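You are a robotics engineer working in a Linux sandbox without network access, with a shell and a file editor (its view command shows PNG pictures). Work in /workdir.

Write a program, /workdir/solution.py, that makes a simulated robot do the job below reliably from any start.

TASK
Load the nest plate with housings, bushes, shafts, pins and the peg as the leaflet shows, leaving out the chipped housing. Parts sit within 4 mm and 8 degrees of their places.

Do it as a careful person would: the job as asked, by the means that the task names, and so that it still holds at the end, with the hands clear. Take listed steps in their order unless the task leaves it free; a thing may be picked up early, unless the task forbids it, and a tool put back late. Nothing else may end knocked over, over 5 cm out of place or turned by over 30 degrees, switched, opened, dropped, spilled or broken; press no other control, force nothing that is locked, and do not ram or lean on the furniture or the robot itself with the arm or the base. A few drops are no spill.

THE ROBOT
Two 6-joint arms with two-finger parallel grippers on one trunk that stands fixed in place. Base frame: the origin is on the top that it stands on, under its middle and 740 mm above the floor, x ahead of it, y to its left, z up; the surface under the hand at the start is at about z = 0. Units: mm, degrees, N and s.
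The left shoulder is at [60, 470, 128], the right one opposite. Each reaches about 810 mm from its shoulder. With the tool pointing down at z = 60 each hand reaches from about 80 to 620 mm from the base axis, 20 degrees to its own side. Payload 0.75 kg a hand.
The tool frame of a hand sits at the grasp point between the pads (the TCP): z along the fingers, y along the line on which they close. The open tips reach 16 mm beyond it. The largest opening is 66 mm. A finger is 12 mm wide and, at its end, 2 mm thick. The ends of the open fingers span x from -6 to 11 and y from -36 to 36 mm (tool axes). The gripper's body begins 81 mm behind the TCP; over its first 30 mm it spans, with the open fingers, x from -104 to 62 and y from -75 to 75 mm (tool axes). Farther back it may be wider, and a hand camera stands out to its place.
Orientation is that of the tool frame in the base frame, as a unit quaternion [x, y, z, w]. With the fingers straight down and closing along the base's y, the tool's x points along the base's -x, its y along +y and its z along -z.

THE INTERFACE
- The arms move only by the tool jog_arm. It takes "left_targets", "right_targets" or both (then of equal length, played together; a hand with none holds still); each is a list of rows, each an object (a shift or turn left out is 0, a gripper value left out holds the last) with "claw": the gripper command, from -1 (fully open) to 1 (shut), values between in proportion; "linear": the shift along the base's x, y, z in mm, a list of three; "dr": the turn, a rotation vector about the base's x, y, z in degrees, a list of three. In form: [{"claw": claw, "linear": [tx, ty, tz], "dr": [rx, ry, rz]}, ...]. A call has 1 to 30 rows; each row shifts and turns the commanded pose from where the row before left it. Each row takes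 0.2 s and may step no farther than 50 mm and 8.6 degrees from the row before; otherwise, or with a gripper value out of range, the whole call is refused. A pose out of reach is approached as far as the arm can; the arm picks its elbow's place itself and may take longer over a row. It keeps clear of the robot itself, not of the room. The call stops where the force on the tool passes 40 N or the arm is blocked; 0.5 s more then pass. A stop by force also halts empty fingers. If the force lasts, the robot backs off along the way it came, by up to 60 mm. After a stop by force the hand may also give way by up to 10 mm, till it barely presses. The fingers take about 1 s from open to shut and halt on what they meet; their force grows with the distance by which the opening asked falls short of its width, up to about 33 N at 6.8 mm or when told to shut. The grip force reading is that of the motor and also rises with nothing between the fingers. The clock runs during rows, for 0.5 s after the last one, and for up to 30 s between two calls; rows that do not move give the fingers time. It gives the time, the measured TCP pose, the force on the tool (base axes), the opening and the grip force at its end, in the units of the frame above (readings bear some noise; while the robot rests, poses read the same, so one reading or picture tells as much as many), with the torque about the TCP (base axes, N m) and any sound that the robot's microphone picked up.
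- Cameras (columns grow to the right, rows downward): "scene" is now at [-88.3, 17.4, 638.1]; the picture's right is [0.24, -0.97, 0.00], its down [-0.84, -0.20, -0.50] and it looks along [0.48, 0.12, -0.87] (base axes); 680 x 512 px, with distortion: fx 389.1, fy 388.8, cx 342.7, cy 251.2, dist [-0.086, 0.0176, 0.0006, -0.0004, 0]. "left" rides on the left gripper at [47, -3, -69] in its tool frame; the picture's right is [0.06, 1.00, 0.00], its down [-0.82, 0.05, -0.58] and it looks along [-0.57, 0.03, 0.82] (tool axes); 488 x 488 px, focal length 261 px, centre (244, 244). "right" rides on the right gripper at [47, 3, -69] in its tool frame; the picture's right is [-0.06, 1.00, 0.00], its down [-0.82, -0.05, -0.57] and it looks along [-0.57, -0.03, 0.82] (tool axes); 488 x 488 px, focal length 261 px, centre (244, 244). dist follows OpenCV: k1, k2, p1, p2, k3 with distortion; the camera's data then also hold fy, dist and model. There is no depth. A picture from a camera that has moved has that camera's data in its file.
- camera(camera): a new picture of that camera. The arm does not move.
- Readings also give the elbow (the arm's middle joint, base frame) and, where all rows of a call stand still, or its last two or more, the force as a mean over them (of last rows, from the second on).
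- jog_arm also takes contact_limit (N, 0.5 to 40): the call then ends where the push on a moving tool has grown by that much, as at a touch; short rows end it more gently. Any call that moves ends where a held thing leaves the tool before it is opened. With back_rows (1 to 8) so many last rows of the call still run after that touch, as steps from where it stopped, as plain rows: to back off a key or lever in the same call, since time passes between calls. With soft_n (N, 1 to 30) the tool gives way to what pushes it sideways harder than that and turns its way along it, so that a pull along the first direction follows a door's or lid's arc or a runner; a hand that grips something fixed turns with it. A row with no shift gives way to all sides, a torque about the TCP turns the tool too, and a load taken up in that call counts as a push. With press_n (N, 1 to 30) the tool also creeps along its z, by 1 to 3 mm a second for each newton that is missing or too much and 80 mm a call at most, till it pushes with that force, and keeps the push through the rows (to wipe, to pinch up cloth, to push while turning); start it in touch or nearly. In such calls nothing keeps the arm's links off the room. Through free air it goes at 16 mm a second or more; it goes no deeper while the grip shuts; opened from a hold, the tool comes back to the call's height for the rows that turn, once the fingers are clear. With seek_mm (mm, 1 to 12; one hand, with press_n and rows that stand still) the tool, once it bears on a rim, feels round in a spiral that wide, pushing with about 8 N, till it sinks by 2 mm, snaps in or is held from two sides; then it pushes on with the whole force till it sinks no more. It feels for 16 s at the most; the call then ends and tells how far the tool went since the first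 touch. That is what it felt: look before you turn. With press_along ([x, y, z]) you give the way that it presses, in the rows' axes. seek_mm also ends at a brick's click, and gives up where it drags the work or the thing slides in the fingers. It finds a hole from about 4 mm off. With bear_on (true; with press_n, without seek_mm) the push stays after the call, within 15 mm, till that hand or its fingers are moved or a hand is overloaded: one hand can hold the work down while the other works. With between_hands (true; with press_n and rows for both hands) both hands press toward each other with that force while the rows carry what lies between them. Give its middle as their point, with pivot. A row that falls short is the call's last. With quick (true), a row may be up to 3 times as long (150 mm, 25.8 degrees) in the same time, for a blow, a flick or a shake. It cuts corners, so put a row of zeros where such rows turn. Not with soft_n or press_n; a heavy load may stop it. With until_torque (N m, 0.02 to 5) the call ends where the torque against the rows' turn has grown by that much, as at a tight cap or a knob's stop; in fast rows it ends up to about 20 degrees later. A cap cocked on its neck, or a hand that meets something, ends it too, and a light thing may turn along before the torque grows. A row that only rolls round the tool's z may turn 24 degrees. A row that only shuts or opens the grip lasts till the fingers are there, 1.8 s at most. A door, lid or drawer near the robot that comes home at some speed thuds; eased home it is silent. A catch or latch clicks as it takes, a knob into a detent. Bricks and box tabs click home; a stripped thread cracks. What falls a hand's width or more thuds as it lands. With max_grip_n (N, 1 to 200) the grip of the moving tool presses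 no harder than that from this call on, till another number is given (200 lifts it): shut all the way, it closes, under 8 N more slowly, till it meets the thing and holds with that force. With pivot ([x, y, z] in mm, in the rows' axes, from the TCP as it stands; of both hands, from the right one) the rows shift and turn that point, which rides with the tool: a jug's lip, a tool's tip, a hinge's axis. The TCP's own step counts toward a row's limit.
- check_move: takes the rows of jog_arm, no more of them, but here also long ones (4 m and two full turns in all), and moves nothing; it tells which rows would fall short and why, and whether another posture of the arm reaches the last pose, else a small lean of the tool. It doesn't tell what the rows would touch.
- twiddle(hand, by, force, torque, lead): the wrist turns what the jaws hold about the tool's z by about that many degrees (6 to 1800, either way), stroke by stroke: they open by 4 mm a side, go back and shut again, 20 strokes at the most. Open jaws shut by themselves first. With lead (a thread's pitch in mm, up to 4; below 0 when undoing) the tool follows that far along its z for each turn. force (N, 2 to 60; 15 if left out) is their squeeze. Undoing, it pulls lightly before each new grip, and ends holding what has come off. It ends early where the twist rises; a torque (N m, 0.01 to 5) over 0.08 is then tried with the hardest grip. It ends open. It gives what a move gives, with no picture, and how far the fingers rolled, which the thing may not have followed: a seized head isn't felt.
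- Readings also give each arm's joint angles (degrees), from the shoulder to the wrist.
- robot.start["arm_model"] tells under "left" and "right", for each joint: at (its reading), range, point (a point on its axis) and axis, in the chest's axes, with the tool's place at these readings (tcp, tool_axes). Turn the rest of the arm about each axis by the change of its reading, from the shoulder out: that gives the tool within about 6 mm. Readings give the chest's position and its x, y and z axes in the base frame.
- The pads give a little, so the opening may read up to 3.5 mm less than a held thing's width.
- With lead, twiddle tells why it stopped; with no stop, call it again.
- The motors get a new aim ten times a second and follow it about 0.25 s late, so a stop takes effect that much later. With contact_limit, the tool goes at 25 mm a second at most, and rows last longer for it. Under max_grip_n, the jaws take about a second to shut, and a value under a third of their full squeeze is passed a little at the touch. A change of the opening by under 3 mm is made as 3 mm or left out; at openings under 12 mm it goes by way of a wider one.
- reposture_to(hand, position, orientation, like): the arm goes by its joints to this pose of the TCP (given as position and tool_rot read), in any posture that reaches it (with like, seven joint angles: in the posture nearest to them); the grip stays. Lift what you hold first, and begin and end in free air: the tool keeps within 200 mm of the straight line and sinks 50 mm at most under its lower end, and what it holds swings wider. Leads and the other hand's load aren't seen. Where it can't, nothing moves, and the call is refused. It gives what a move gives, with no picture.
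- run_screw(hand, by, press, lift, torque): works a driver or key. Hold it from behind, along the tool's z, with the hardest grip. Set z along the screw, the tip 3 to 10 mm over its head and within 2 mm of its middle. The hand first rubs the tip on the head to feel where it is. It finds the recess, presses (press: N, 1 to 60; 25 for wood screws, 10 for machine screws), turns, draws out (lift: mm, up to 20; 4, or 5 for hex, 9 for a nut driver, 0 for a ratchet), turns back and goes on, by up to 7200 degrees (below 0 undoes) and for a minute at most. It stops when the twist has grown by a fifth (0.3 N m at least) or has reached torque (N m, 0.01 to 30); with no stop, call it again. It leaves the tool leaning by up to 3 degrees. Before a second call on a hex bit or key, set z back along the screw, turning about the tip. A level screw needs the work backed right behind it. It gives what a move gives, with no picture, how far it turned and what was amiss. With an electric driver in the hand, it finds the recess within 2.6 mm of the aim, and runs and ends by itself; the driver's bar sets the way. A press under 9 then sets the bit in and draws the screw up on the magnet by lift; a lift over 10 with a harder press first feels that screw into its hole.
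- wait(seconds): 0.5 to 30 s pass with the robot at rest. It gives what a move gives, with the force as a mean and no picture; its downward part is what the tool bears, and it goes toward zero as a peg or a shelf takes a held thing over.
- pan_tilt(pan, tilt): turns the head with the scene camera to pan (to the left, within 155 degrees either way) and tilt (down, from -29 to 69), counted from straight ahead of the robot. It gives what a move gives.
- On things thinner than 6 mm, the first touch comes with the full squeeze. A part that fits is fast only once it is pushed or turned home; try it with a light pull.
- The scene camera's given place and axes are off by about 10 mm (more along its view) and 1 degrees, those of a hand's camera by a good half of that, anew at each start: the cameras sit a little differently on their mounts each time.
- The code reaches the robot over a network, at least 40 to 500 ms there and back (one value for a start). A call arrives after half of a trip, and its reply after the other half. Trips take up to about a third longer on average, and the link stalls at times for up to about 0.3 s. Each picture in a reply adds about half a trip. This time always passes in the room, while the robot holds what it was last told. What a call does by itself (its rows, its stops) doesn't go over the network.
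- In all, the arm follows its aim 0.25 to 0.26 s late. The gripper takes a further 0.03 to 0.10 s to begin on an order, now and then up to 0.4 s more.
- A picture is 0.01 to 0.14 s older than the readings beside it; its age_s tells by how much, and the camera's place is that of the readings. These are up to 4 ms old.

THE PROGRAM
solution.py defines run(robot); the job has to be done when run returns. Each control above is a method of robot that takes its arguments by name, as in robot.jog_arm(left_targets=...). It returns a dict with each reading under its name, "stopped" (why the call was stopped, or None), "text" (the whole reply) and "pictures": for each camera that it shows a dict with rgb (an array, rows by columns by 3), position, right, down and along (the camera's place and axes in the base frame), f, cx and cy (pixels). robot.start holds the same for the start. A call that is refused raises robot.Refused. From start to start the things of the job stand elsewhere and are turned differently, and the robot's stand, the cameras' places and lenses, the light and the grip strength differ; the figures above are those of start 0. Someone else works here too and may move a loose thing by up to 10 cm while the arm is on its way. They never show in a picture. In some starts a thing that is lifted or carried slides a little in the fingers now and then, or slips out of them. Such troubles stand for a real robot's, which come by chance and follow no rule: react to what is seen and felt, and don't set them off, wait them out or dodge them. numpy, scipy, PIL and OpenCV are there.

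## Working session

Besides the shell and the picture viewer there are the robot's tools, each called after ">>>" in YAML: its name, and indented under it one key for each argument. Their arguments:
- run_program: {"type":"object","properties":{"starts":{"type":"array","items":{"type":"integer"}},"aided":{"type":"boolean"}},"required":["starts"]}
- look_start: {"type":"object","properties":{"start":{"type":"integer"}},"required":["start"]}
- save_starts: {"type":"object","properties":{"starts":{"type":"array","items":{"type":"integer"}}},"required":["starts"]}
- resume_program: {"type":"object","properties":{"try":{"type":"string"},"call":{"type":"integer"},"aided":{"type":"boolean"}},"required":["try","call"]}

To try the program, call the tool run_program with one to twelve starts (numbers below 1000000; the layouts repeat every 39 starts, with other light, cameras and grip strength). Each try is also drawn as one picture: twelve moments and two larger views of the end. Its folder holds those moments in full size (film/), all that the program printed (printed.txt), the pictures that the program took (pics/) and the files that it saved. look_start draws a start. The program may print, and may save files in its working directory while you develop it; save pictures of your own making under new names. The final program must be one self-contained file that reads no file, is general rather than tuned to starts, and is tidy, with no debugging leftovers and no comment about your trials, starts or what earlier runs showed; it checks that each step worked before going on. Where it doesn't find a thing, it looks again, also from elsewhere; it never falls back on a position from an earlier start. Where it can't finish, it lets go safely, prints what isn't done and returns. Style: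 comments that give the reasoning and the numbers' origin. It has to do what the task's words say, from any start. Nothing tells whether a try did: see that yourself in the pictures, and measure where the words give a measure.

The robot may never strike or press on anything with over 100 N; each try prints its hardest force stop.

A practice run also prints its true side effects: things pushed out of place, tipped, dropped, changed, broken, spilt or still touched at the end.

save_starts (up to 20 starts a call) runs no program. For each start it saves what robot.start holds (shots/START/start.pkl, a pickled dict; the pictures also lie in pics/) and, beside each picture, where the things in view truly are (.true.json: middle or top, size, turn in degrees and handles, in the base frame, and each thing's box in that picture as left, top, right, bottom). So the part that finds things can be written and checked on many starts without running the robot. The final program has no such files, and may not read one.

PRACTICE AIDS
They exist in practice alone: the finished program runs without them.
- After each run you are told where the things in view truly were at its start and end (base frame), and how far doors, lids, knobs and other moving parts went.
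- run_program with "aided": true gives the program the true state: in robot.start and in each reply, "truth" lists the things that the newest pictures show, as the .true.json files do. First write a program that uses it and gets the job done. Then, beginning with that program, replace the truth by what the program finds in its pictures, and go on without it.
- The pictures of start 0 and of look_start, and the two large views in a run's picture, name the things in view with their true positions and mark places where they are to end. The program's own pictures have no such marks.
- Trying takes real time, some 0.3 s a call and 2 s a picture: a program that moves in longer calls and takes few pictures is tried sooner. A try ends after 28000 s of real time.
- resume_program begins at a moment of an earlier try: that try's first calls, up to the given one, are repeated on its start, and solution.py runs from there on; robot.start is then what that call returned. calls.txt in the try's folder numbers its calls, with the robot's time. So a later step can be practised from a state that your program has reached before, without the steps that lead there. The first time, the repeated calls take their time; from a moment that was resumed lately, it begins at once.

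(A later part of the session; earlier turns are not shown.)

```bash
cd /workdir && cat > /tmp/m.py <<'E'
import sys,cv2,numpy as np
d=sys.argv[1]; out=sys.argv[2]; names=sys.argv[3:]
ims=[]
for n in names:
    im=cv2.imread(f'{d}/pics/{n}.png'); im=cv2.resize(im,(488,488)) ; cv2.putText(im,n,(5,20),0,0.6,(0,255,255),2); ims.append(im)
while len(ims)%4: ims.append(np.zeros_like(ims[0]))
cv2.imwrite(out,np.vstack([np.hstack(ims[i:i+4]) for i in range(0,len(ims),4)]))
E
python3 /tmp/m.py runs/029_start406 /tmp/a.png 556_right 560_right 564_right 572_right 594_right 602_right 624_right 654_right 685_right 694_right 778_right 780_right; sed -n 1,420p solution.py
```

```text
"""Load the nest plate as its leaflet shows, leaving out the chipped housing.

The joints' readings and the cameras' mounts are several degrees and millimetres off, so both arms are
first calibrated on the plate. The head then surveys the bench, and the parts are moved one at a time,
in the leaflet's order. Each is measured from close by before it is taken, measured again together
with its seat while it is held over that, lowered with a few newtons, and looked at once it is let go.
All measuring is done by fitting a part's known outline to the edges in a picture.

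Whatever goes otherwise than planned raises a Setback. The job then puts down what it holds, looks
for what is missing, stands fallen parts up again, and carries on from what it sees.
"""
import collections
import contextlib
import copy
import itertools

import cv2
import numpy as np
from scipy.ndimage import binary_fill_holes, gaussian_filter, gaussian_filter1d, label, map_coordinates, maximum_filter
from scipy.optimize import least_squares, linear_sum_assignment
from scipy.spatial.transform import Rotation

# ---------------------------------------------------------------- poses
# A pose is a 4 x 4 matrix; lengths are in mm and angles in degrees.

UP = np.array([0.0, 0.0, 1.0])


def pose(position=(0, 0, 0), rotation=np.eye(3)):
    matrix = np.eye(4)
    matrix[:3, :3], matrix[:3, 3] = rotation, position
    return matrix


def about_y(angle):
    c, s = np.cos(np.radians(angle)), np.sin(np.radians(angle))
    return np.array([[c, 0, s], [0, 1, 0], [-s, 0, c]])


def about_z(angle):
    c, s = np.cos(np.radians(angle)), np.sin(np.radians(angle))
    return np.array([[c, -s, 0], [s, c, 0], [0, 0, 1]])


def turned(vector):
    return cv2.Rodrigues(np.radians(np.array(vector, float)))[0]


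def turn_of(rotation):
    return Rotation.from_matrix(rotation).as_rotvec(degrees=True)


def inverse(frame):
    return pose(-frame[:3, :3].T @ frame[:3, 3], frame[:3, :3].T)


def placed(frame, points):
    return np.asarray(points, float) @ frame[:3, :3].T + frame[:3, 3]


def nudged(frame, step):
    """The pose shifted by step[:3] and turned by step[3:], both in its own axes."""
    return frame @ pose(step[:3], turned(step[3:]))


def step_between(a, b):
    """The step that nudges pose a into pose b."""
    relative = inverse(a) @ b
    return np.r_[relative[:3, 3], turn_of(relative[:3, :3])]


def shifted(frame, shift):
    return pose(frame[:3, 3] + shift, frame[:3, :3])


def standing(x, y, z=0.0, yaw=0.0):
    return pose((x, y, z), about_z(yaw))


def bearing(vector):
    return np.degrees(np.arctan2(vector[1], vector[0]))


def yaw_of(frame):
    return bearing(frame[:3, 0])


def lean_of(frame):
    return np.degrees(np.arccos(np.clip(frame[2, 2], -1, 1)))


def wrapped(angle, period=360.0):
    return (angle + period / 2) % period - period / 2


def apart(a, b):
    """Distance of two poses as seen from above."""
    return np.linalg.norm(a[:2, 3] - b[:2, 3])


def grid(xs, ys, zs):
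    return np.stack(np.meshgrid(xs, ys, zs, indexing="ij"), -1).reshape(-1, 3).astype(float)


def hand_pose(position, heading, tilt=0.0):
    """Fingers down, the camera looking toward heading, the tips swung that way by tilt."""
    return pose(position, about_z(heading) @ about_y(180 - tilt))


def heading_of(hand):
    return bearing(hand[:3, 1]) - 90


# ---------------------------------------------------------------- arms

# Link lengths and joint ranges, as robot.start["arm_model"] gives them.
SHOULDERS = {"left": np.array([60.0, 470.0, 128.0]), "right": np.array([60.0, -470.0, 128.0])}
UPPER_ARM, FOREARM, HAND = np.array([59.5, 0.0, 300.0]), 300.0, 200.0
JOINT_LOW = np.array([-175, -104, 2, -175, -105, -175.0])
JOINT_HIGH = np.array([175, 70, 178, 175, 126, 175.0])
# The hand cameras' nominal poses in the tool frame.
MOUNTS = {"left": pose([47, -3, -67.85], turned([-28.07, -26.43, 83.65])),
          "right": pose([47, 3, -67.9], turned([-26.86, -28.51, 90.22]))}
OPEN = 66.0
# Measured: each joint rests this far beyond its command (sag), less what friction holds back (play),
# without load and for each 300 mm of the lever on which the hand's weight pulls.
SAG, SAG_BY_LEVER = np.array([0, -0.1, -0.05, 0, 0.0, 0]), np.array([0, 0.8, 0.6, 0.5, 0.5, 0])
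PLAY, PLAY_BY_LEVER = np.array([0.33, 0.15, 0.15, 0.18, 0.18, 0.36]), np.array([0, 0.4, 0.35, 0.3, 0.3, 0])


def forward(shoulder, joints):
    """Tool pose for the six joint angles."""
    frame = about_z(joints[0]) @ about_y(joints[1])
    elbow = shoulder + frame @ UPPER_ARM
    frame = frame @ about_y(joints[2])
    wrist = elbow + FOREARM * frame[:, 2]
    frame = frame @ about_z(joints[3]) @ about_y(joints[4]) @ about_z(joints[5])
    return pose(wrist + HAND * frame[:, 2], frame)


def backward(shoulder, tool):
    """Joint angles (elbow up) for a tool pose; beyond reach, those of the stretched arm."""
    wrist = tool[:3, 3] - HAND * tool[:3, 2] - shoulder
    upper, crank = np.linalg.norm(UPPER_ARM), np.arctan2(UPPER_ARM[0], UPPER_ARM[2])
    bend = np.arccos(np.clip((wrist @ wrist - upper ** 2 - FOREARM ** 2) / (2 * upper * FOREARM), -1, 1))
    lift = (np.arctan2(np.hypot(*wrist[:2]), wrist[2])
            - np.arctan2(FOREARM * np.sin(bend), upper + FOREARM * np.cos(bend)))
    arm = np.r_[bearing(wrist), np.degrees([lift - crank, bend + crank])]
    rest = (about_z(arm[0]) @ about_y(arm[1] + arm[2])).T @ tool[:3, :3]
    return np.r_[arm, bearing(rest[:, 2]), lean_of(rest), bearing([-rest[2, 0], rest[2, 1]])]


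def levers(joints):
    """Horizontal lever of the hand's middle about each joint, in units of 300 mm."""
    tool = forward(np.zeros(3), np.r_[0, joints[1:]])
    hand, elbow = tool[:3, 3] - HAND / 2 * tool[:3, 2], about_y(joints[1]) @ UPPER_ARM
    return np.array([0, hand[0], hand[0] - elbow[0], hand[1], HAND / 2 * tool[0, 2], 0]) / 300


def camera_pose(picture):
    axes = np.array([picture["right"], picture["down"], picture["along"]], float).T
    return pose(picture["position"], Rotation.from_matrix(axes).as_matrix())


def paced(poses, stride):
    """Thin out a dense list of poses to rows of at most stride mm, starting and ending gently."""
    steps = [step_between(a, b) for a, b in zip(poses, poses[1:])]
    # 6.5 degrees a row leave room below the robot's 8.6 for the friction to be made up.
    length = np.cumsum([0] + [max(np.linalg.norm(s[:3]) / stride, np.linalg.norm(s[3:]) / 6.5) for s in steps])
    count = int(length[-1]) + 3
    speed = np.minimum(1, (0.5 + np.minimum(np.arange(count), np.arange(count)[::-1])) / 2)
    marks = np.interp(np.cumsum(speed) / speed.sum() * length[-1], length, np.arange(len(poses)))
    whole = np.minimum(marks.astype(int), len(steps) - 1)
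    return [nudged(poses[i], steps[i] * (mark - i)) for i, mark in zip(whole, marks)]


class Setback(Exception):
    """Something went otherwise than planned; the job looks again and plans anew."""


class NoWay(Setback):
    """A move was not begun, because something stands in its way."""


class Arm:
    """An arm with its calibration, and with moves that make up for its soft, sticky joints.

    Poses are true poses; joint angles are as the motors read them.
    """

    def __init__(self, robot, side):
        self.robot, self.side, self.shoulder = robot, side, SHOULDERS[side]
        self.errors = np.zeros(12)  # of the six joint readings and of the camera's mount
        self.opening = OPEN
        self.note(robot.start)
        self.command, self.command_known = self.joints, False
        self.shunned = []  # the poses in which something went wrong
        self.way = np.ones(6)  # the direction in which each joint moved last
        self.learned = np.zeros((2, 6))  # what the lag has differed from its model, for either direction

    def note(self, reading):
        """Take in a reading. Its joint angles are rounded to 0.1 degrees; its position sharpens them."""
        sign = -1 if self.side == "left" else 1
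        joints = np.delete(reading[self.side + "_joint angles"], 2) * [sign, 1, 1, sign, 1, sign]
        here = forward(self.shoulder, joints)[:3, 3]
        slopes = np.array([forward(self.shoulder, joints + step)[:3, 3] - here for step in np.eye(6)])
        miss = reading[self.side + "_position"] - here
        self.joints = joints + slopes @ np.linalg.solve(slopes.T @ slopes + 10 * np.eye(3), miss)
        self.width, self.stopped = reading[self.side + "_width"], reading.get("stopped")

    @property
    def tool(self):
        return forward(self.shoulder, self.joints + self.errors[:6])

    def joints_for(self, tool):
        return backward(self.shoulder, tool) - self.errors[:6]

    def camera_at(self, joints, errors):
        return nudged(forward(self.shoulder, joints + errors[:6]), errors[6:]) @ MOUNTS[self.side]

    def look(self):
        picture = self.robot.camera(camera=self.side)["pictures"][self.side]
        view = View(picture, self.camera_at(self.joints, self.errors))
        view.hide([placed(self.tool, body) for body in finger_bodies(self.width)])
        return view

    def lag(self, joints):
        lever = levers(joints)
        return (SAG + SAG_BY_LEVER * lever - self.way * (PLAY + PLAY_BY_LEVER * abs(lever))
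                + self.learned[(self.way > 0).astype(int), range(6)])

    def reset_to(self, joints):
        """Rows count from the commanded pose, which a stop leaves unknown; this makes it known again."""
        goal = forward(self.shoulder, joints)
        try:
            self.note(self.robot.reposture_to(hand=self.side, position=goal[:3, 3].tolist(),
                                              orientation=Rotation.from_matrix(goal[:3, :3]).as_quat().tolist()))
        except self.robot.Refused:
            return  # the estimate is good enough to get to a freer place, where this is tried again
        self.command, self.command_known = joints, not self.stopped

    def play(self, rows):
        """Run rows; False if they fell short. A stop, by force or because a part fell, is a setback."""
        for first in range(0, len(rows), 30):
            part = [dict(row, claw=1 - 2 * self.opening / OPEN) for row in rows[first:first + 30]]
            try:
                reply = self.robot.jog_arm(**{self.side + "_targets": part})
                self.note(reply)
            except self.robot.Refused as refusal:
                self.stopped = f"a move was refused: {refusal}"
            if self.stopped or "out of reach" in reply["text"]:
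                self.command, self.command_known = self.joints - self.lag(self.joints), False
                if self.stopped:
                    raise Setback(self.stopped.split(";")[0])
                return False
        return True

    def follow(self, poses, free=True):
        """Pass through the poses, one a row. A move that ends in free air teaches the joints' lag."""
        rows, last, aim = [], self.joints, forward(self.shoulder, self.command)
        for joints in map(self.joints_for, poses):
            moving = abs(joints - last) > 0.05  # less than that is lost in the readings' rounding
            self.way = np.where(moving, np.sign(joints - last), self.way)
            self.command = np.where(moving, joints - self.lag(joints), self.command)
            last, before, aim = np.where(moving, joints, last), aim, forward(self.shoulder, self.command)
            shift, turn = aim[:3, 3] - before[:3, 3], turn_of(aim[:3, :3] @ before[:3, :3].T)
            count = 1 + int(max(np.linalg.norm(shift) / 49, np.linalg.norm(turn) / 8.5))
            rows += [{"linear": (shift / count).tolist(), "dr": (turn / count).tolist()}] * count
        moved = last != self.joints
        if not self.play(rows + [{}]):
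            return False
        if free:
            surprise = self.joints - self.command - self.lag(last)
            self.learned[(self.way > 0).astype(int), range(6)] += 0.7 * moved * np.clip(surprise, -1, 1)
        return True

    def move(self, goal, stride=20.0, free=True):
        """A short straight move."""
        start = self.tool
        return self.follow(paced([start, goal], stride), free)

    def swung(self, point, spot):
        """The present pose with the wrist turned just so far that a point of the tool is over a spot.

        The wrist joints have short levers, so their friction costs tenths of a millimetre,
        where that of the shoulder and elbow costs several.
        """
        wrist = placed(self.tool, [0, 0, -HAND])
        lever = placed(self.tool, point) - wrist
        shift = np.r_[(spot - placed(self.tool, point))[:2], 0]
        rotation = turned(np.degrees(np.cross(UP, shift) / lever[2]))
        return pose(wrist - rotation @ wrist, rotation) @ self.tool

    def set_fingers(self, opening):
        """A row that only moves the fingers lasts till they are there; the second lets the grip build up."""
        self.opening = opening
        self.play([{}, {}])


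# ---------------------------------------------------------------- pictures

# Hue, its tolerance (degrees) and least saturation of the coloured things, after white balance.
TINTS = {"green": (155, 28, 0.30), "blue": (234, 26, 0.28), "brass": (44, 13, 0.42), "orange": (18, 13, 0.48)}
# What changes across an edge, going outward: it gets lighter, the tint ends, or anything at all.
LIGHTER, TINT_ENDS, ANY = range(3)


def ramp(value, low, high):
    return np.clip((value - low) / (high - low), 0, 1)


def sample(image, pixels):
    """Image values at an array of pixel positions."""
    flat, planes = pixels.reshape(-1, 2).T[::-1], np.atleast_3d(image).transpose(2, 0, 1)
    values = [map_coordinates(plane, flat, order=1, mode="nearest") for plane in planes]
    return np.stack(values, -1).reshape(pixels.shape[:-1] + image.shape[2:])


class View:
    """A picture with the true pose of its camera and a mask of what is hidden in it."""

    def __init__(self, picture, frame):
        self.frame = frame
        self.focal = np.array([picture["f"], picture.get("fy", picture["f"])])
        self.centre = np.array([picture["cx"], picture["cy"]])
        self.distortion = np.array(picture.get("dist", np.zeros(5)), float)
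        rgb = picture["rgb"].astype(np.float32)
        # The bench is grey, and lighter than plate and fingers: it sets colour and brightness.
        pixels = grid(np.arange(0, rgb.shape[1], 6), np.arange(0, rgb.shape[0], 6), [0])[:, :2].astype(int)
        near = (abs(self.on_level(pixels, 0)[:, :2] - [280, 0]) < [300, 560]).all(1)
        coarse = rgb[pixels[:, 1], pixels[:, 0]][near if near.mean() > 0.2 else slice(None)]
        level = coarse.mean(1)
        grey = (level > np.percentile(level, 45)) & (np.ptp(coarse, axis=1) < 0.3 * level)
        gain = np.float32(128 / np.median(coarse[grey] if grey.any() else coarse + 1, axis=0))
        self.rgb, self.glare = rgb * gain, min(0.72, 0.95 * gain.min())
        self.hsv = cv2.cvtColor(cv2.GaussianBlur(self.rgb, (0, 0), 0.7) / 255, cv2.COLOR_RGB2HSV)
        self.hidden, self.tints = np.zeros(rgb.shape[:2], np.uint8), {}

    @property
    def eye(self):
        return self.frame[:3, 3]

    def project(self, points):
        local = (np.asarray(points, float) - self.eye) @ self.frame[:3, :3]
        flat = local[..., :2] / np.maximum(local[..., 2:], 1.0)
        if self.distortion.any():
            k1, k2, p1, p2, k3 = self.distortion
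            x, y = flat[..., 0], flat[..., 1]
            r = np.minimum(x * x + y * y, 4.0)
            gain = 1 + r * (k1 + r * (k2 + r * k3))
            flat = np.stack([x * gain + 2 * p1 * x * y + p2 * (r + 2 * x * x),
                             y * gain + p1 * (r + 2 * y * y) + 2 * p2 * x * y], -1)
        return flat * self.focal + self.centre

    def on_level(self, pixels, height):
        """Where the pixels' rays meet a level plane; far off for rays that don't."""
        flat = cv2.undistortPoints(((np.reshape(pixels, (-1, 1, 2)) - self.centre) / self.focal),
                                   np.eye(3), self.distortion)[:, 0]
        rays = np.c_[flat, np.ones(len(flat))] @ self.frame[:3, :3].T
        return self.eye + rays * ((height - self.eye[2]) / np.minimum(rays[:, 2:], -1e-3))

    def shows(self, pixels):
        size = np.array(self.hidden.shape[::-1])
        index = np.clip(pixels, 0, size - 1).round().astype(int)
        inside = ((pixels > 3) & (pixels < size - 4)).all(-1)
        return inside & (self.hidden[index[..., 1], index[..., 0]] == 0)

    def hide(self, bodies, margin=2):
        """Mask convex bodies, each given by points in the base frame."""
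        for points in bodies:
            points = points[(points - self.eye) @ self.frame[:3, 2] > 4]
            if len(points) > 2:
                hull = cv2.convexHull(self.project(points).round().astype(np.int32))
                cv2.fillConvexPoly(self.hidden, hull, 1)
                cv2.polylines(self.hidden, [hull], True, 1, 2 * margin + 1)

    def without(self, bodies, margin=2):
        """A copy of this view in which those bodies are masked as well."""
        view = copy.copy(self)
        view.hidden = self.hidden.copy()
        view.hide(bodies, margin)
        return view

    def tint(self, name):
        """How surely each pixel has that colour, from 0 to 1."""
        if name not in self.tints:
            hue, saturation, value = self.hsv.transpose(2, 0, 1)
            if name == "dark":
                share = ramp(value, 0.27, 0.21) * (1 - self.tint("blue")) * (1 - self.tint("green"))
            elif name == "steel":
                share = ramp(value, 0.29, 0.37) * ramp(saturation, 0.45, 0.3)
            else:
                middle, tolerance, least = TINTS[name]
                share = (ramp(abs(wrapped(hue - middle)), tolerance + 3, tolerance - 3)
                         * ramp(saturation, least - 0.08, least + 0.08) * ramp(value, 0.05, 0.09))
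            if name == "brass":
                # Polished brass may glare white. Unlike paper and floor, such a patch has brass along its border.
                patches, count = label(value > self.glare)
                borders = (maximum_filter(patches, 7) * (patches == 0)).ravel()
                brassy = np.bincount(borders, share.ravel(), count + 1) > 0.15 * np.bincount(borders, None, count + 1)
                share = np.maximum(share, brassy[patches] & (patches > 0))
            self.tints[name] = share.astype(np.float32)
        return self.tints[name]

    def edges_near(self, pixels, normals, kinds, reach, tint):
        """Offset along its normal and strength of the best edge within reach of each pixel."""
        steps = np.arange(-reach - 2.5, reach + 2.6, 0.5)
        line = pixels[:, None] + normals[:, None] * steps[:, None]
        slope = 2 * gaussian_filter1d(sample(self.rgb, line), 1.3, axis=1, order=1, mode="nearest")
        response = np.sqrt((slope ** 2).mean(2))
        response[kinds == LIGHTER] = slope[kinds == LIGHTER].mean(2)
        peak = (response >= np.roll(response, 1, 1)) & (response > np.roll(response, -1, 1))
        worth = response * peak * (abs(steps) <= reach)
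        if tint:
            share = sample(self.tint(tint), line)
            ends = np.clip(np.roll(share, 4, 1) - np.roll(share, -5, 1), 0, 1)
            worth = np.where((kinds == TINT_ENDS)[:, None], worth * ends, worth)
        # The root keeps a strong edge at the end of the reach from outbidding a fair one close by.
        best = (np.sqrt(np.maximum(worth, 0)) * np.exp(-0.5 * (steps / reach) ** 2)).argmax(1).clip(1, len(steps) - 2)
        rows = np.arange(len(best))
```

View /tmp/a.png

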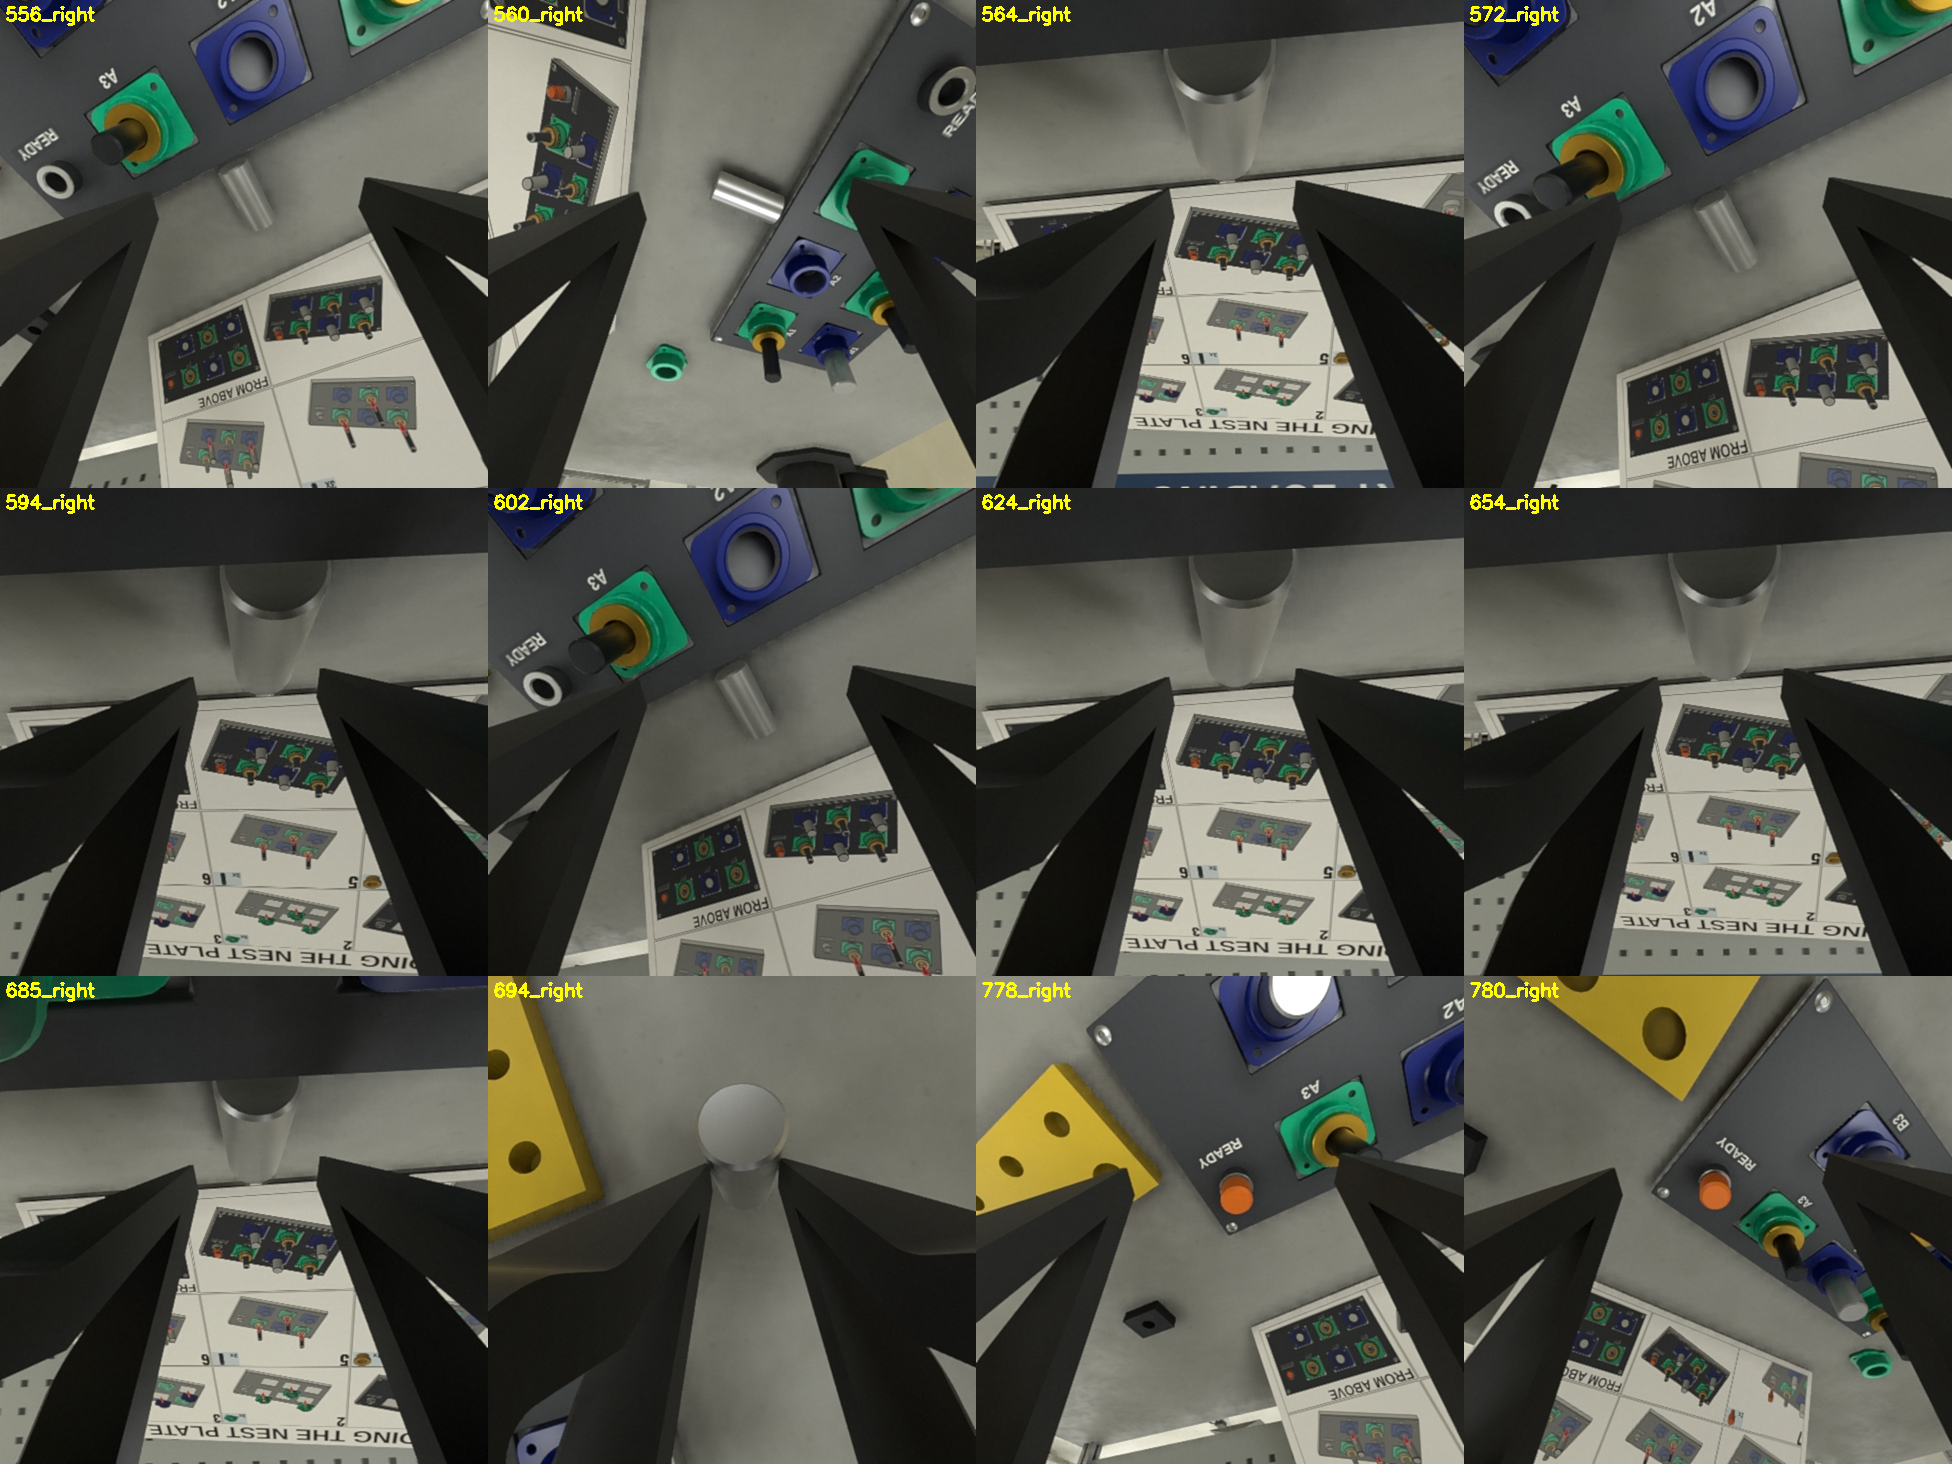

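```bash
cd /workdir && sed -n 420,900p solution.py
```

```text
        rows = np.arange(len(best))
        a, b, c = (response[rows, best + k] for k in (-1, 0, 1))
        return steps[best] + 0.25 * np.clip((a - c) / np.minimum(a - 2 * b + c, -1e-6), -2, 2), worth[rows, best]


def best_match(view, pattern, guess, ranges):
    """The pose on the bench, within ranges (x, y, yaw) of a guess, where a light and dark pattern fits best.

    Returns it with its correlation. A coarse search is followed by one four times as fine.
    """
    points, light = pattern
    brightness, best = cv2.GaussianBlur(np.minimum(view.rgb.mean(2), 220), (0, 0), 1.5), (guess, -1.0)
    for ranges, steps in ((ranges, (16, 16, 8)), ((16, 16, 8), (4, 4, 2))):
        xs, ys, yaws = (np.arange(-reach, reach + 1, step) for reach, step in zip(ranges, steps))
        middles = grid(xs, ys, [0]) + best[0][:3, 3] * [1, 1, 0]
        for yaw in yaws + yaw_of(best[0]):
            pixels = view.project(middles[:, None] + points @ about_z(yaw).T)
            seen = view.shows(pixels)
            columns, rows = (pixels * seen[..., None]).round().astype(int).transpose(2, 0, 1)
            count = seen.sum(1, keepdims=True) + 1e-9
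            a, b = ((value - (value * seen).sum(1, keepdims=True) / count) * seen
                    for value in (brightness[rows, columns], light))
            scores = (a * b).sum(1) / np.sqrt((a * a).sum(1) * (b * b).sum(1) + 1e-9) * ramp(seen.mean(1), 0.2, 0.6)
            if scores.max() > best[1]:
                best = standing(*middles[scores.argmax()], yaw), scores.max()
    return best


def normals_of(view, frame, points, tangents):
    """Picture normals of a contour; they point outward if it runs anticlockwise seen from above."""
    along = view.project(placed(frame, points + 0.3 * tangents)) - view.project(placed(frame, points))
    return along[:, ::-1] * [-1, 1] / (np.linalg.norm(along, axis=1, keepdims=True) + 1e-9)


Fit = collections.namedtuple("Fit", "frame support count")


def fit(views, shape, guess, spread, reaches=(7, 4, 2.5, 2), pivot=pose()):
    """Pull a shape's edges onto those of one or more pictures.

    spread tells how far the guess may be off along and about the axes of pivot, a pose in the
    shape's frame. support is the share of the count visible edge points that found an edge.
    """
    # Blur and glare make a part look a little stouter or slimmer. That is fitted too, lest it be taken for depth.
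    prior, step = np.diag(1 / np.square(np.r_[spread, shape.swell])), np.zeros(7)

    def frame_at(change):
        return nudged(guess @ pivot, change[:6]) @ inverse(pivot)

    def matched(view, reach):
        """For each edge point: its distance from the picture's edge, that edge's strength, and seven slopes."""
        def pixels_at(change):
            return view.project(placed(frame_at(change), points * (1 + change[6] / 100 * (1 - UP))))

        points, normals, kinds = shape.edges(view, frame_at(step))
        pixels = pixels_at(step)
        offsets, strength = view.edges_near(pixels, normals, kinds, reach, shape.tint)
        slopes = [((pixels_at(step + 0.01 * axis) - pixels) * normals).sum(1) / 0.01 for axis in np.eye(7)]
        seen = view.shows(pixels) & view.shows(pixels + 2 * normals) & view.shows(pixels - 2 * normals)
        return np.stack([-offsets, strength, *slopes], 1)[seen]

    for reach in reaches:
        table = np.vstack([matched(view, reach) for view in views])
        if len(table) < 8:
            return Fit(guess, 0.0, 0)
        miss, strength, slopes = table[:, 0], table[:, 1], table[:, 2:]
        # Neighbouring points err alike, so a long outline counts as 60 points of 0.5 pixels' scatter.
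        trust = ramp(strength, 1.0, 5.0) * 4 * min(1.0, 60 * len(views) / len(table))
        for scale in np.array([0.7, 0.5, 0.35, 0.25, 0.25]) * reach:
            weighted = slopes.T * trust / (1 + (miss / scale) ** 2) ** 2
            change = -np.linalg.solve(weighted @ slopes + prior, weighted @ miss + prior @ step)
            step, miss = step + change, miss + slopes @ change
    return Fit(frame_at(step), float(np.mean((abs(miss) < 1.1) & (strength > 2))), len(table))


def best_fit(views, shape, guesses, *settings):
    return max((fit(views, shape, guess, *settings) for guess in guesses), key=lambda found: found.support)


# ---------------------------------------------------------------- shapes
# All sizes were measured in calibrated close-ups. A part's origin is the middle of its foot.


def circle(radius, height, count=40):
    angles = np.linspace(0, 2 * np.pi, count, endpoint=False)
    return np.c_[radius * np.cos(angles), radius * np.sin(angles), np.full(count, height)]


def barrel(radius, low, high, bevel_low=0.0, bevel_high=0.0):
    return np.vstack([circle(radius - bevel_low, low), circle(radius, low + bevel_low),
                      circle(radius, high - bevel_high), circle(radius - bevel_high, high)])


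def slab(length, width, high, corner):
    ring = circle(corner, 0.0, 24) @ about_z(7.5).T
    ring[:, :2] += np.sign(ring[:, :2]) * [length / 2 - corner, width / 2 - corner]
    return np.vstack([ring, ring + high * UP])


def finger_bodies(opening):
    """The two fingers as convex bodies in the tool frame: wedges from the tips back to their rail."""
    wedge = np.array([[-1, 0, 15.5], [9.6, 0, 15.5], [-1, 2, 15.5], [9.6, 2, 15.5], [25, 0, -25], [19, 22, -30],
                      [-14, 0, -40], [-14, 22, -40], [25, 0, -45], [25, 40, -45],
                      [-20, 0, -75], [-20, 45, -75], [25, 0, -75], [25, 45, -75]])
    return [(wedge + [0, opening / 2, 0]) * [1, sign, 1] for sign in (1, -1)]


def within_hull(hull, pixels, margin):
    sides = np.roll(hull, -1, 0) - hull
    outward = sides[:, ::-1] * [1, -1] / (np.linalg.norm(sides, axis=1, keepdims=True) + 1e-9)
    return (((pixels[:, None] - hull) * outward).sum(2) < margin).all(1)


class Shape:
    """A part as convex bodies, whose joint outline is its silhouette, and rims seen on its ends."""

    swell = 2.5  # per cent

    def __init__(self, tint, bodies, rims):
        self.tint, self.bodies, self.rims = tint, bodies, rims

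    def bodies_at(self, frame):
        return [placed(frame, body) for body in self.bodies]

    def above(self, height):
        """What shows of the part when it stands in a hole up to that height."""
        return Shape(self.tint, [np.maximum(body, [-np.inf, -np.inf, height]) for body in self.bodies], self.rims)

    def edges(self, view, frame):
        outlines = []
        for body in self.bodies:
            pixels = view.project(placed(frame, body))
            order = cv2.convexHull(pixels.astype(np.float32), returnPoints=False)[:, 0]
            outlines.append((body[order], pixels[order]))
        pieces = []
        for corners, hull in outlines:
            sides = np.roll(hull, -1, 0) - hull
            lengths = np.linalg.norm(sides, axis=1) + 1e-9
            ends = np.cumsum(lengths)
            marks = np.linspace(0, ends[-1], int(np.clip(ends[-1] / 3, 16, 110)), endpoint=False)
            side = np.searchsorted(ends, marks, "right")
            share = 1 - (ends[side] - marks) / lengths[side]
            points = corners[side] + (np.roll(corners, -1, 0) - corners)[side] * share[:, None]
            pixels = view.project(placed(frame, points))
            free = np.ones(len(points), bool)
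            for _, other in outlines:
                if other is not hull:
                    free &= ~within_hull(other, pixels, 0.3)
            normals = sides[side, ::-1] * [1, -1] / lengths[side, None]
            pieces.append((points[free], normals[free], np.full(free.sum(), TINT_ENDS if self.tint else ANY)))
        eye = placed(inverse(frame), view.eye)
        low, high = self.bodies[0][:, 2].min(), self.bodies[-1][:, 2].max()
        for radius, height in self.rims:
            if eye[2] > high + 8 if height > (low + high) / 2 else eye[2] < low - 8:
                points = circle(radius, height, int(np.clip(2 * radius * view.focal[0] / np.linalg.norm(eye), 10, 40)))
                pieces.append((points, normals_of(view, frame, points, np.cross(UP, points) / radius),
                               np.full(len(points), ANY)))
        return [np.concatenate(column) for column in zip(*pieces)]


class Fingertips:
    """The outline of the two open fingers' ends, in the tool frame."""

    tint, swell = None, 0.01

    def edges(self, view, frame):
        line = np.array([[-2.7, 0, 5], [-0.9, 0, 15.4], [9.6, 0, 15.4], [12.6, 8, 0]]) + [0, OPEN / 2, 0]
        sides = [(a, b) for path in (line[::-1], line * [1, -1, 1]) for a, b in zip(path, path[1:])]
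        points = np.vstack([np.linspace(a, b, 12)[1:-1] for a, b in sides])
        tangents = np.repeat([(b - a) / np.linalg.norm(b - a) for a, b in sides], 10, axis=0)
        return points, normals_of(view, frame, points, tangents), np.full(len(points), LIGHTER)


class Socket:
    """The light rim of the READY socket; its origin is in the middle of the mouth."""

    tint, swell = None, 2.5

    def edges(self, view, frame):
        points = np.vstack([circle(12.45, 0.0), circle(7.4, -0.4)])
        tangents = np.cross(UP, points) / np.repeat([-12.45, 7.4], 40)[:, None]
        return points, normals_of(view, frame, points, tangents), np.full(len(points), LIGHTER)


class Plate:
    """The nest plate. Its origin is on its top, amid the pockets; x points to row A, y to column 1."""

    tint, swell = None, 0.01
    TOP, DEPTH = 16.0, 1.8
    POCKET = np.array([50.9, 60.9])
    NESTS = {row + column: np.array([x, y, 0.0]) for row, x in (("A", 43.15), ("B", -43.15))
             for column, y in (("1", 85.4), ("2", 0.0), ("3", -85.4))}
    SOCKET = np.array([42.8, -159.2, 16.0])
    CORNERS = np.array([[89.7, 138.0, 0], [-89.7, 138.0, 0], [-89.7, -191.5, 0], [89.7, -191.5, 0]])

    def __init__(self, empty=tuple(NESTS)):
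        self.empty = empty

    def edges(self, view, frame):
        eye = placed(inverse(frame), view.eye)
        points, tangents = [], []
        for name in self.empty:
            corners = self.NESTS[name] + np.c_[self.POCKET / 2 * [[1, 1], [1, -1], [-1, -1], [-1, 1]], np.zeros(4)]
            for a, b in zip(corners, np.roll(corners, -1, 0)):
                # Where the eye sees a pocket's wall, the light floor begins at the wall's foot.
                sunk = self.DEPTH * (np.cross(b - a, UP) @ (eye - a) > 0)
                points += list(np.linspace(a, b, 10)[1:-1] - sunk * UP)
                tangents += [b - a] * 8
        for a, b in zip(self.CORNERS, np.roll(self.CORNERS, -1, 0)):
            # The near sides show a striped flank; only the far ones stand clean against the bench.
            if np.cross(b - a, UP) @ (eye - a) < 0:
                points += list(np.linspace(a, b, 24)[2:-2])
                tangents += [b - a] * 20
        points, tangents = np.reshape(points, (-1, 3)), np.reshape(tangents, (-1, 3))
        tangents = tangents / np.linalg.norm(tangents, axis=1, keepdims=True)
        return points, normals_of(view, frame, points, tangents), np.full(len(points), LIGHTER)

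    @classmethod
    def pattern(cls):
        """Points of the top and whether they are light: the pockets' floors are, the rest is dark."""
        points = grid(np.arange(-84, 85, 12), np.arange(-182, 134, 13), [0])
        light = [(abs(points - middle)[:, :2] < cls.POCKET / 2).all(1) for middle in cls.NESTS.values()]
        return points + cls.TOP * UP, np.any(light, axis=0)


# The leaflet is an A3 sheet that leans back until its top is 265 mm high; x runs up the sheet.
LEAFLET, LEAFLET_LEAN = np.array([297.0, 420.0]), pose(rotation=about_y(-63.2))


def leaflet_pattern():
    """Points and whether they are light: the gutters between the 3 x 3 figures are, these and the surround not."""
    points = grid(np.arange(-21, 320, 11), np.arange(-231, 232, 11), [0])
    up, across = points[:, 0], points[:, 1]
    beyond = np.maximum(abs(up - LEAFLET[0] / 2) - LEAFLET[0] / 2, abs(across) - LEAFLET[1] / 2)
    from_figure = np.maximum(abs(wrapped(across, 135)) / 55, abs(wrapped(up - 46, 87)) / 34)
    light = (beyond < -3) & (up < 270) & (from_figure > 1)
    sure = light | (beyond > 5) | ((up < 270) & (from_figure < 0.5))
    return placed(LEAFLET_LEAN, points[sure]), light[sure]


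# grip: the height on the part where the pads take it. width: what lies between them there.
# period: the turn after which the part looks the same, or 0 if it is round. count: how many there are.
Kind = collections.namedtuple("Kind", "name tint shape height grip width period count")
FLANGE = slab(57.8, 47.8, 4.7, 8)
GREEN = Kind("green housing", "green",
             Shape("green", [FLANGE, barrel(20.3, 4.7, 20, 0, 1)], [(13.2, 18.6), (12.9, 0)]),
             height=20, grip=16, width=40.6, period=180, count=4)
BLUE = Kind("blue housing", "blue",
            Shape("blue", [FLANGE, barrel(18.3, 4.7, 23, 0, 1.3)], [(13.5, 21), (13.5, 0)]),
            height=23, grip=17, width=36.6, period=180, count=3)
BUSH = Kind("bush", "brass",
            Shape("brass", [barrel(12.4, 0, 14.4, 0.7), barrel(17, 14.4, 22, 0, 0.55)], [(9, 21.3), (8.6, 0)]),
            height=22, grip=19, width=34, period=0, count=3)
SHAFT = Kind("shaft", "dark", Shape(None, [barrel(8, 0, 66, 1.2, 1.2)], []),
             height=66, grip=39, width=16, period=0, count=3)
PIN = Kind("pin", None, Shape(None, [barrel(12.5, 0, 57, 0.8, 1.5)], [(11.3, 56.8), (11.3, 0.2)]),
           height=57, grip=34, width=25, period=0, count=3)
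PEG = Kind("peg", "orange", Shape("orange", [barrel(6.7, 0, 14.7, 0.9), barrel(10.9, 14.7, 34, 1.5, 1.5)], []),
           height=34, grip=25, width=21.8, period=0, count=1)
# Near the plate a bush's flank mirrors other colours; only its top still looks like itself.
BUSH_TOP = Shape(None, [barrel(17, 21.4, 22, 0, 0.55)], [])
REVERSIBLE = (SHAFT, PIN)  # both ends are alike
# The shafts' rack and the peg's stand only have to be kept clear of. The rack is as yellow as brass.
RACK = Kind("rack", "brass", Shape("brass", [slab(170, 100, 20, 1)], []),
            height=20, grip=0, width=100, period=180, count=1)
STAND = Kind("stand", "dark", Shape(None, [slab(50, 40, 14, 1)], []),
             height=14, grip=0, width=40, period=180, count=1)
RACK_HOLES = grid([-56, 0, 56], [-25, 25], [0])


# ---------------------------------------------------------------- keeping clear

# Solid from its top down, over a rectangle of these half sides that is widened by the radius.
Obstacle = collections.namedtuple("Obstacle", "frame half radius top")

# The head's pole with its foot, and each arm's base plate and turret.
ROBOT = [Obstacle(pose(), (0, 0), 30, 700), Obstacle(pose(), (0, 0), 54, 90)] + [
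    Obstacle(standing(*shoulder[:2]), (0, 0), radius, top)
    for shoulder in SHOULDERS.values() for radius, top in ((108, 10), (75, 220))]
ROBOT_BODIES = [placed(part.frame, barrel(part.radius + 5, 0, min(part.top, 500))) for part in ROBOT]
# Behind the fingers: their rail, the hand camera, the camera block opposite, and the wrist.
GRIPPER = np.vstack([grid([-30, -10, 10, 30], np.linspace(-75, 75, 8), [-81, -111]),
                     grid([43, 62], [-15, 0, 15], [-75, -97]),
                     grid([-108, -90, -74, -58], [-25, 0, 25], [-98, -125, -150]),
                     grid([-45, 0, 45], [-45, 0, 45], [-140, -175, -210, -245])])
# Nothing on the bench or the loaded plate is higher than 78 mm; the rest is for the arm's sag.
OVER_ALL = 92.0


def gripper_points(opening):
    """Points all over the gripper, in the tool frame."""
    corners = np.array(finger_bodies(opening))
    edges = np.linspace(corners[:, [0, 1, 2, 3]], corners[:, [6, 4, 7, 5]], 6).reshape(-1, 3)
    return np.vstack([edges, corners.reshape(-1, 3), GRIPPER])


def clearance(points, obstacles):
    """The least distance of any of the points from any of the obstacles."""
    frames, halves, radii, tops = map(np.array, zip(*obstacles))
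    local = (points - frames[:, None, :3, 3]) @ frames[:, :3, :3]
    aside = np.linalg.norm(np.maximum(abs(local[..., :2]) - halves[:, None], 0), axis=2) - radii[:, None]
    return np.hypot(np.maximum(aside, 0), np.maximum(local[..., 2] - tops[:, None], 0)).min()


def base_room(arm, joints):
    """As check_move shows, the robot keeps the gripper 0 to 18 mm clear of a drum as wide as the
    arm's base plate and 100 mm high, going by the joints' readings. This is the room left."""
    tool, drum = forward(arm.shoulder, joints), Obstacle(standing(*arm.shoulder[:2]), (0, 0), 108, 100)
    return np.inf if apart(tool, drum.frame) > 300 else clearance(placed(tool, gripper_points(55)), [drum])


def strain(arm, tool):
    """How awkward a pose is: 0 when easy, infinite near the joints' ends or with the arm almost straight."""
    joints = arm.joints_for(tool)
    inside = (joints > JOINT_LOW + [5, 5, 33, 5, 120, 12]) & (joints < JOINT_HIGH - [5, 5, 15, 5, 5, 12])
    room = base_room(arm, joints) if inside.all() else 0
    if room == 0:
        return np.inf
    return np.sum(np.square([max(0, 65 - joints[2]) / 15, joints[3] / 40, joints[5] / 100, max(0, 20 - room) / 5]))


def passable(arm, tool):
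    """Near a straight elbow or wrist the joints would have to race to follow the rows."""
    joints = arm.joints_for(tool)
    inside = (joints > JOINT_LOW + [3, 3, 23, 45, 113, 3]) & (joints < JOINT_HIGH - [3, 3, 3, 45, 3, 3])
    return inside.all() and base_room(arm, joints) > 0


def polar(arm, tool):
    """A tool pose as radius, bearing and height about the shoulder, heading from that bearing, and tilt."""
    offset, heading = tool[:3, 3] - arm.shoulder, heading_of(tool)
    tilt = bearing([-tool[2, 2], tool[:3, 2] @ about_z(heading)[:, 0]])
    return np.array([np.hypot(*offset[:2]), bearing(offset), tool[2, 3], wrapped(heading - bearing(offset)), tilt])


def from_polar(arm, radius, angle, height, heading, tilt):
    return hand_pose(np.r_[(arm.shoulder + radius * about_z(angle)[:, 0])[:2], height], angle + heading, tilt)


def route(arm, goal, points, obstacles):
    """Poses from here to the goal, in an arc round the shoulder; drawn in, raised or untilted if need be."""
    start, end = polar(arm, arm.tool), polar(arm, goal)
    # Where it is tight at either end, the way between need be no roomier.
    wanted = np.clip(min(clearance(placed(tool, points), obstacles) for tool in (arm.tool, goal)) - 2, 1, 25)
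    ways = []
    for rise, radius, tilt in itertools.product((0, 60, 130, 200), (np.inf, 420, 300), (1, 0)):
        corners = np.array([start, start, end, end])
        corners[1:3, 0] = np.minimum(corners[1:3, 0], radius)
        corners[1:3, 2] += rise
        corners[1:3, 4] *= tilt
        poses = [from_polar(arm, *stop) for a, b in zip(corners, corners[1:]) if (a != b).any()
                 for stop in np.linspace(a, b, 31)[1:]] + [goal]
        rooms = np.array([clearance(placed(tool, points), obstacles) for tool in poses])
        # A hand that starts in touch with something has a few steps to get clear.
        room, smooth = rooms[min((rooms > 0).argmax(), 4):].min(), all(passable(arm, tool) for tool in poses)
        if room > 0:
            ways.append((smooth, room, poses))
        if smooth and room >= wanted:
            break
    if not ways:
        raise NoWay(f"the {arm.side} hand has no free way")
    return [arm.tool] + max(ways, key=lambda way: way[:2])[2]


def wall_behind(view, leaflet):
    """The pegboard, as an obstacle. Its raised lower edge is the longest, strongest line behind the leaflet."""
    # The stand's base plate is 193 mm deep, and the sheet hides the bench up to 330 mm to either side.
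    depths, across = np.arange(190, 460, 4), np.r_[-560:-329:10, 330:561:10]
    best = 4.0, leaflet @ standing(193, 0)
    for yaw in range(-12, 13):
        frame = leaflet @ standing(0, 0, 0, yaw)
        pixels = view.project(placed(frame, grid(depths, across, [0]))).reshape(len(depths), -1, 2)
        steps = abs(np.diff(sample(view.rgb, pixels).mean(2), axis=0)) * view.shows(pixels[1:])
        line = np.percentile(steps, 40, axis=1)
        if line.max() > best[0]:
            # Seen from the head, that edge lies up to 35 mm behind the board's face.
            best = line.max(), frame @ standing(depths[line.argmax()] - 35, 0)
    return Obstacle(best[1] @ standing(500, 0), (500, 2000), 0, 2000)


# ---------------------------------------------------------------- calibration

# How far the joints' readings (degrees) and a hand camera's mount (mm, degrees) may be off.
ARM_SPREAD = np.array([2.5, 2.5, 2.5, 2.5, 2.5, 2.5, 6, 6, 6, 0.6, 0.6, 0.6])
# Viewpoints round the plate: swing from the line to the shoulder, distance from the plate, height.
VIEWPOINTS = [(0, 100, 240), (65, 70, 150), (0, 230, 140), (-65, 70, 150), (0, 10, 190)]

# The pose, in a hand camera's frame, of the plate or of the hand's own fingertips, with points seen on it.
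Sighting = collections.namedtuple("Sighting", "arm joints of_plate seen points")


def facing(arm, spot, swing, distance, height, obstacles):
    """A pose in which the hand camera sees a spot, moved to or from the shoulder till it is free and in reach."""
    inward = np.r_[(arm.shoulder - spot)[:2], 0] / np.linalg.norm((arm.shoulder - spot)[:2])
    for retreat in sorted(range(480, -161, -20), key=abs):
        away = distance * about_z(swing) @ inward + retreat * inward
        # Close to the shoulder the hand has to go beyond the spot and look back under itself.
        sense = 1 if away @ inward > -0.5 * np.linalg.norm(away) else -1
        # The camera is 47 mm behind and 68 mm above the TCP; 26 degrees from the fingers' way it sees past them.
        dip = bearing([height + 68, sense * np.linalg.norm(away) + 47])
        tool = hand_pose(np.r_[(spot + away)[:2], height], bearing(-sense * away), np.clip(dip - 26, -35, 30))
        if dip > -20 and strain(arm, tool) < 4 and clearance(placed(tool, gripper_points(OPEN)), obstacles) > 35:
            return tool
    return None


def sighting_of(arm, view, shape, found):
    if found.support < 0.75 or found.count < 50:
        return []
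    points = shape.edges(view, found.frame)[0]
    points = points[view.shows(view.project(placed(found.frame, points)))]
    return [Sighting(arm, arm.joints, isinstance(shape, Plate), inverse(view.frame) @ found.frame,
                     points[::len(points) // 16])]


def sight_plate(arm, view, plate):
    """Measure the plate with a hand camera whose pose may still be several centimetres and degrees off."""
    guess, _ = best_match(view, Plate.pattern(), plate, (64, 64, 8))
    found = fit([view], Plate(), shifted(guess, Plate.TOP * UP), [15, 15, 15, 4, 4, 4], (14, 10, 7, 4, 2.5, 2))
    return sighting_of(arm, view, Plate(), found)


def sight_fingertips(arm, view):
    """The plate fixes the camera's mount to about 2 mm; the fingertips in its picture do the rest."""
    view.hidden[:] = 0
    found = fit([view], Fingertips(), arm.tool, [2, 2, 2, 0.3, 0.3, 0.3], (10, 6, 3, 2))
    return sighting_of(arm, view, Fingertips(), found)


def calibrate(arms, sightings, plate):
    """Set the arms' errors so that all sightings agree on one level plate, and return that plate's pose."""
    def unpack(x):
        return standing(x[0], x[1], Plate.TOP, x[2]), dict(zip(arms, x[3:].reshape(-1, 12)))

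    def misses(x):
        frame, errors = unpack(x)
        rows = [(x - start)[:3] / [20, 20, 3], (x[3:].reshape(-1, 12) / ARM_SPREAD).ravel()]
        for arm, joints, of_plate, seen, points in sightings:
            thing = frame if of_plate else forward(arm.shoulder, joints + errors[arm][:6])
            rays = placed(inverse(arm.camera_at(joints, errors[arm])) @ thing, points), placed(seen, points)
            # A ray is good to about 1/400 rad, the rounding of the joints' readings included.
            rows.append(400 * np.subtract(*(ray / np.linalg.norm(ray, axis=1, keepdims=True) for ray in rays)).ravel())
        return np.concatenate(rows)

    start = np.r_[plate[:2, 3], yaw_of(plate), np.ravel([arm.errors for arm in arms])]
    frame, errors = unpack(least_squares(misses, start, loss="soft_l1", f_scale=3).x)
    for arm in arms:
        arm.errors = errors[arm]
    return frame


# ---------------------------------------------------------------- finding parts

SURE = 0.52  # real parts rate above this, stains and shadows below
FALLEN = 9.0  # a part that leans less is righted by the closing fingers


def share_of(view, tint, pixels):
    seen = view.shows(pixels)
    return (sample(view.tint(tint), pixels) * seen).sum() / max(seen.sum(), 1)


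def visible(view, bodies):
    """The share of the bodies' corners that the picture shows."""
    return view.shows(view.project(np.vstack(bodies))).mean()


def slopes_of(image, blur):
    return blur * np.stack([gaussian_filter(image, blur, order) for order in ((0, 1), (1, 0))], -1)


def alignment(view, slopes, shape, frame, shifts=np.zeros(3), count=60):
    """How much more a picture changes across a part's outline than along it: 0 for grain, up to 1.

    It is worked out for each of an array of small shifts of the part.
    """
    points, normals, _ = shape.edges(view, frame)
    thin = slice(None, None, 1 + len(points) // count)
    pixels, normals = view.project(shifts[..., None, :] + placed(frame, points[thin])), normals[thin]
    seen = view.shows(pixels)
    columns, rows = np.moveaxis((pixels * seen[..., None]).round().astype(int), -1, 0)
```

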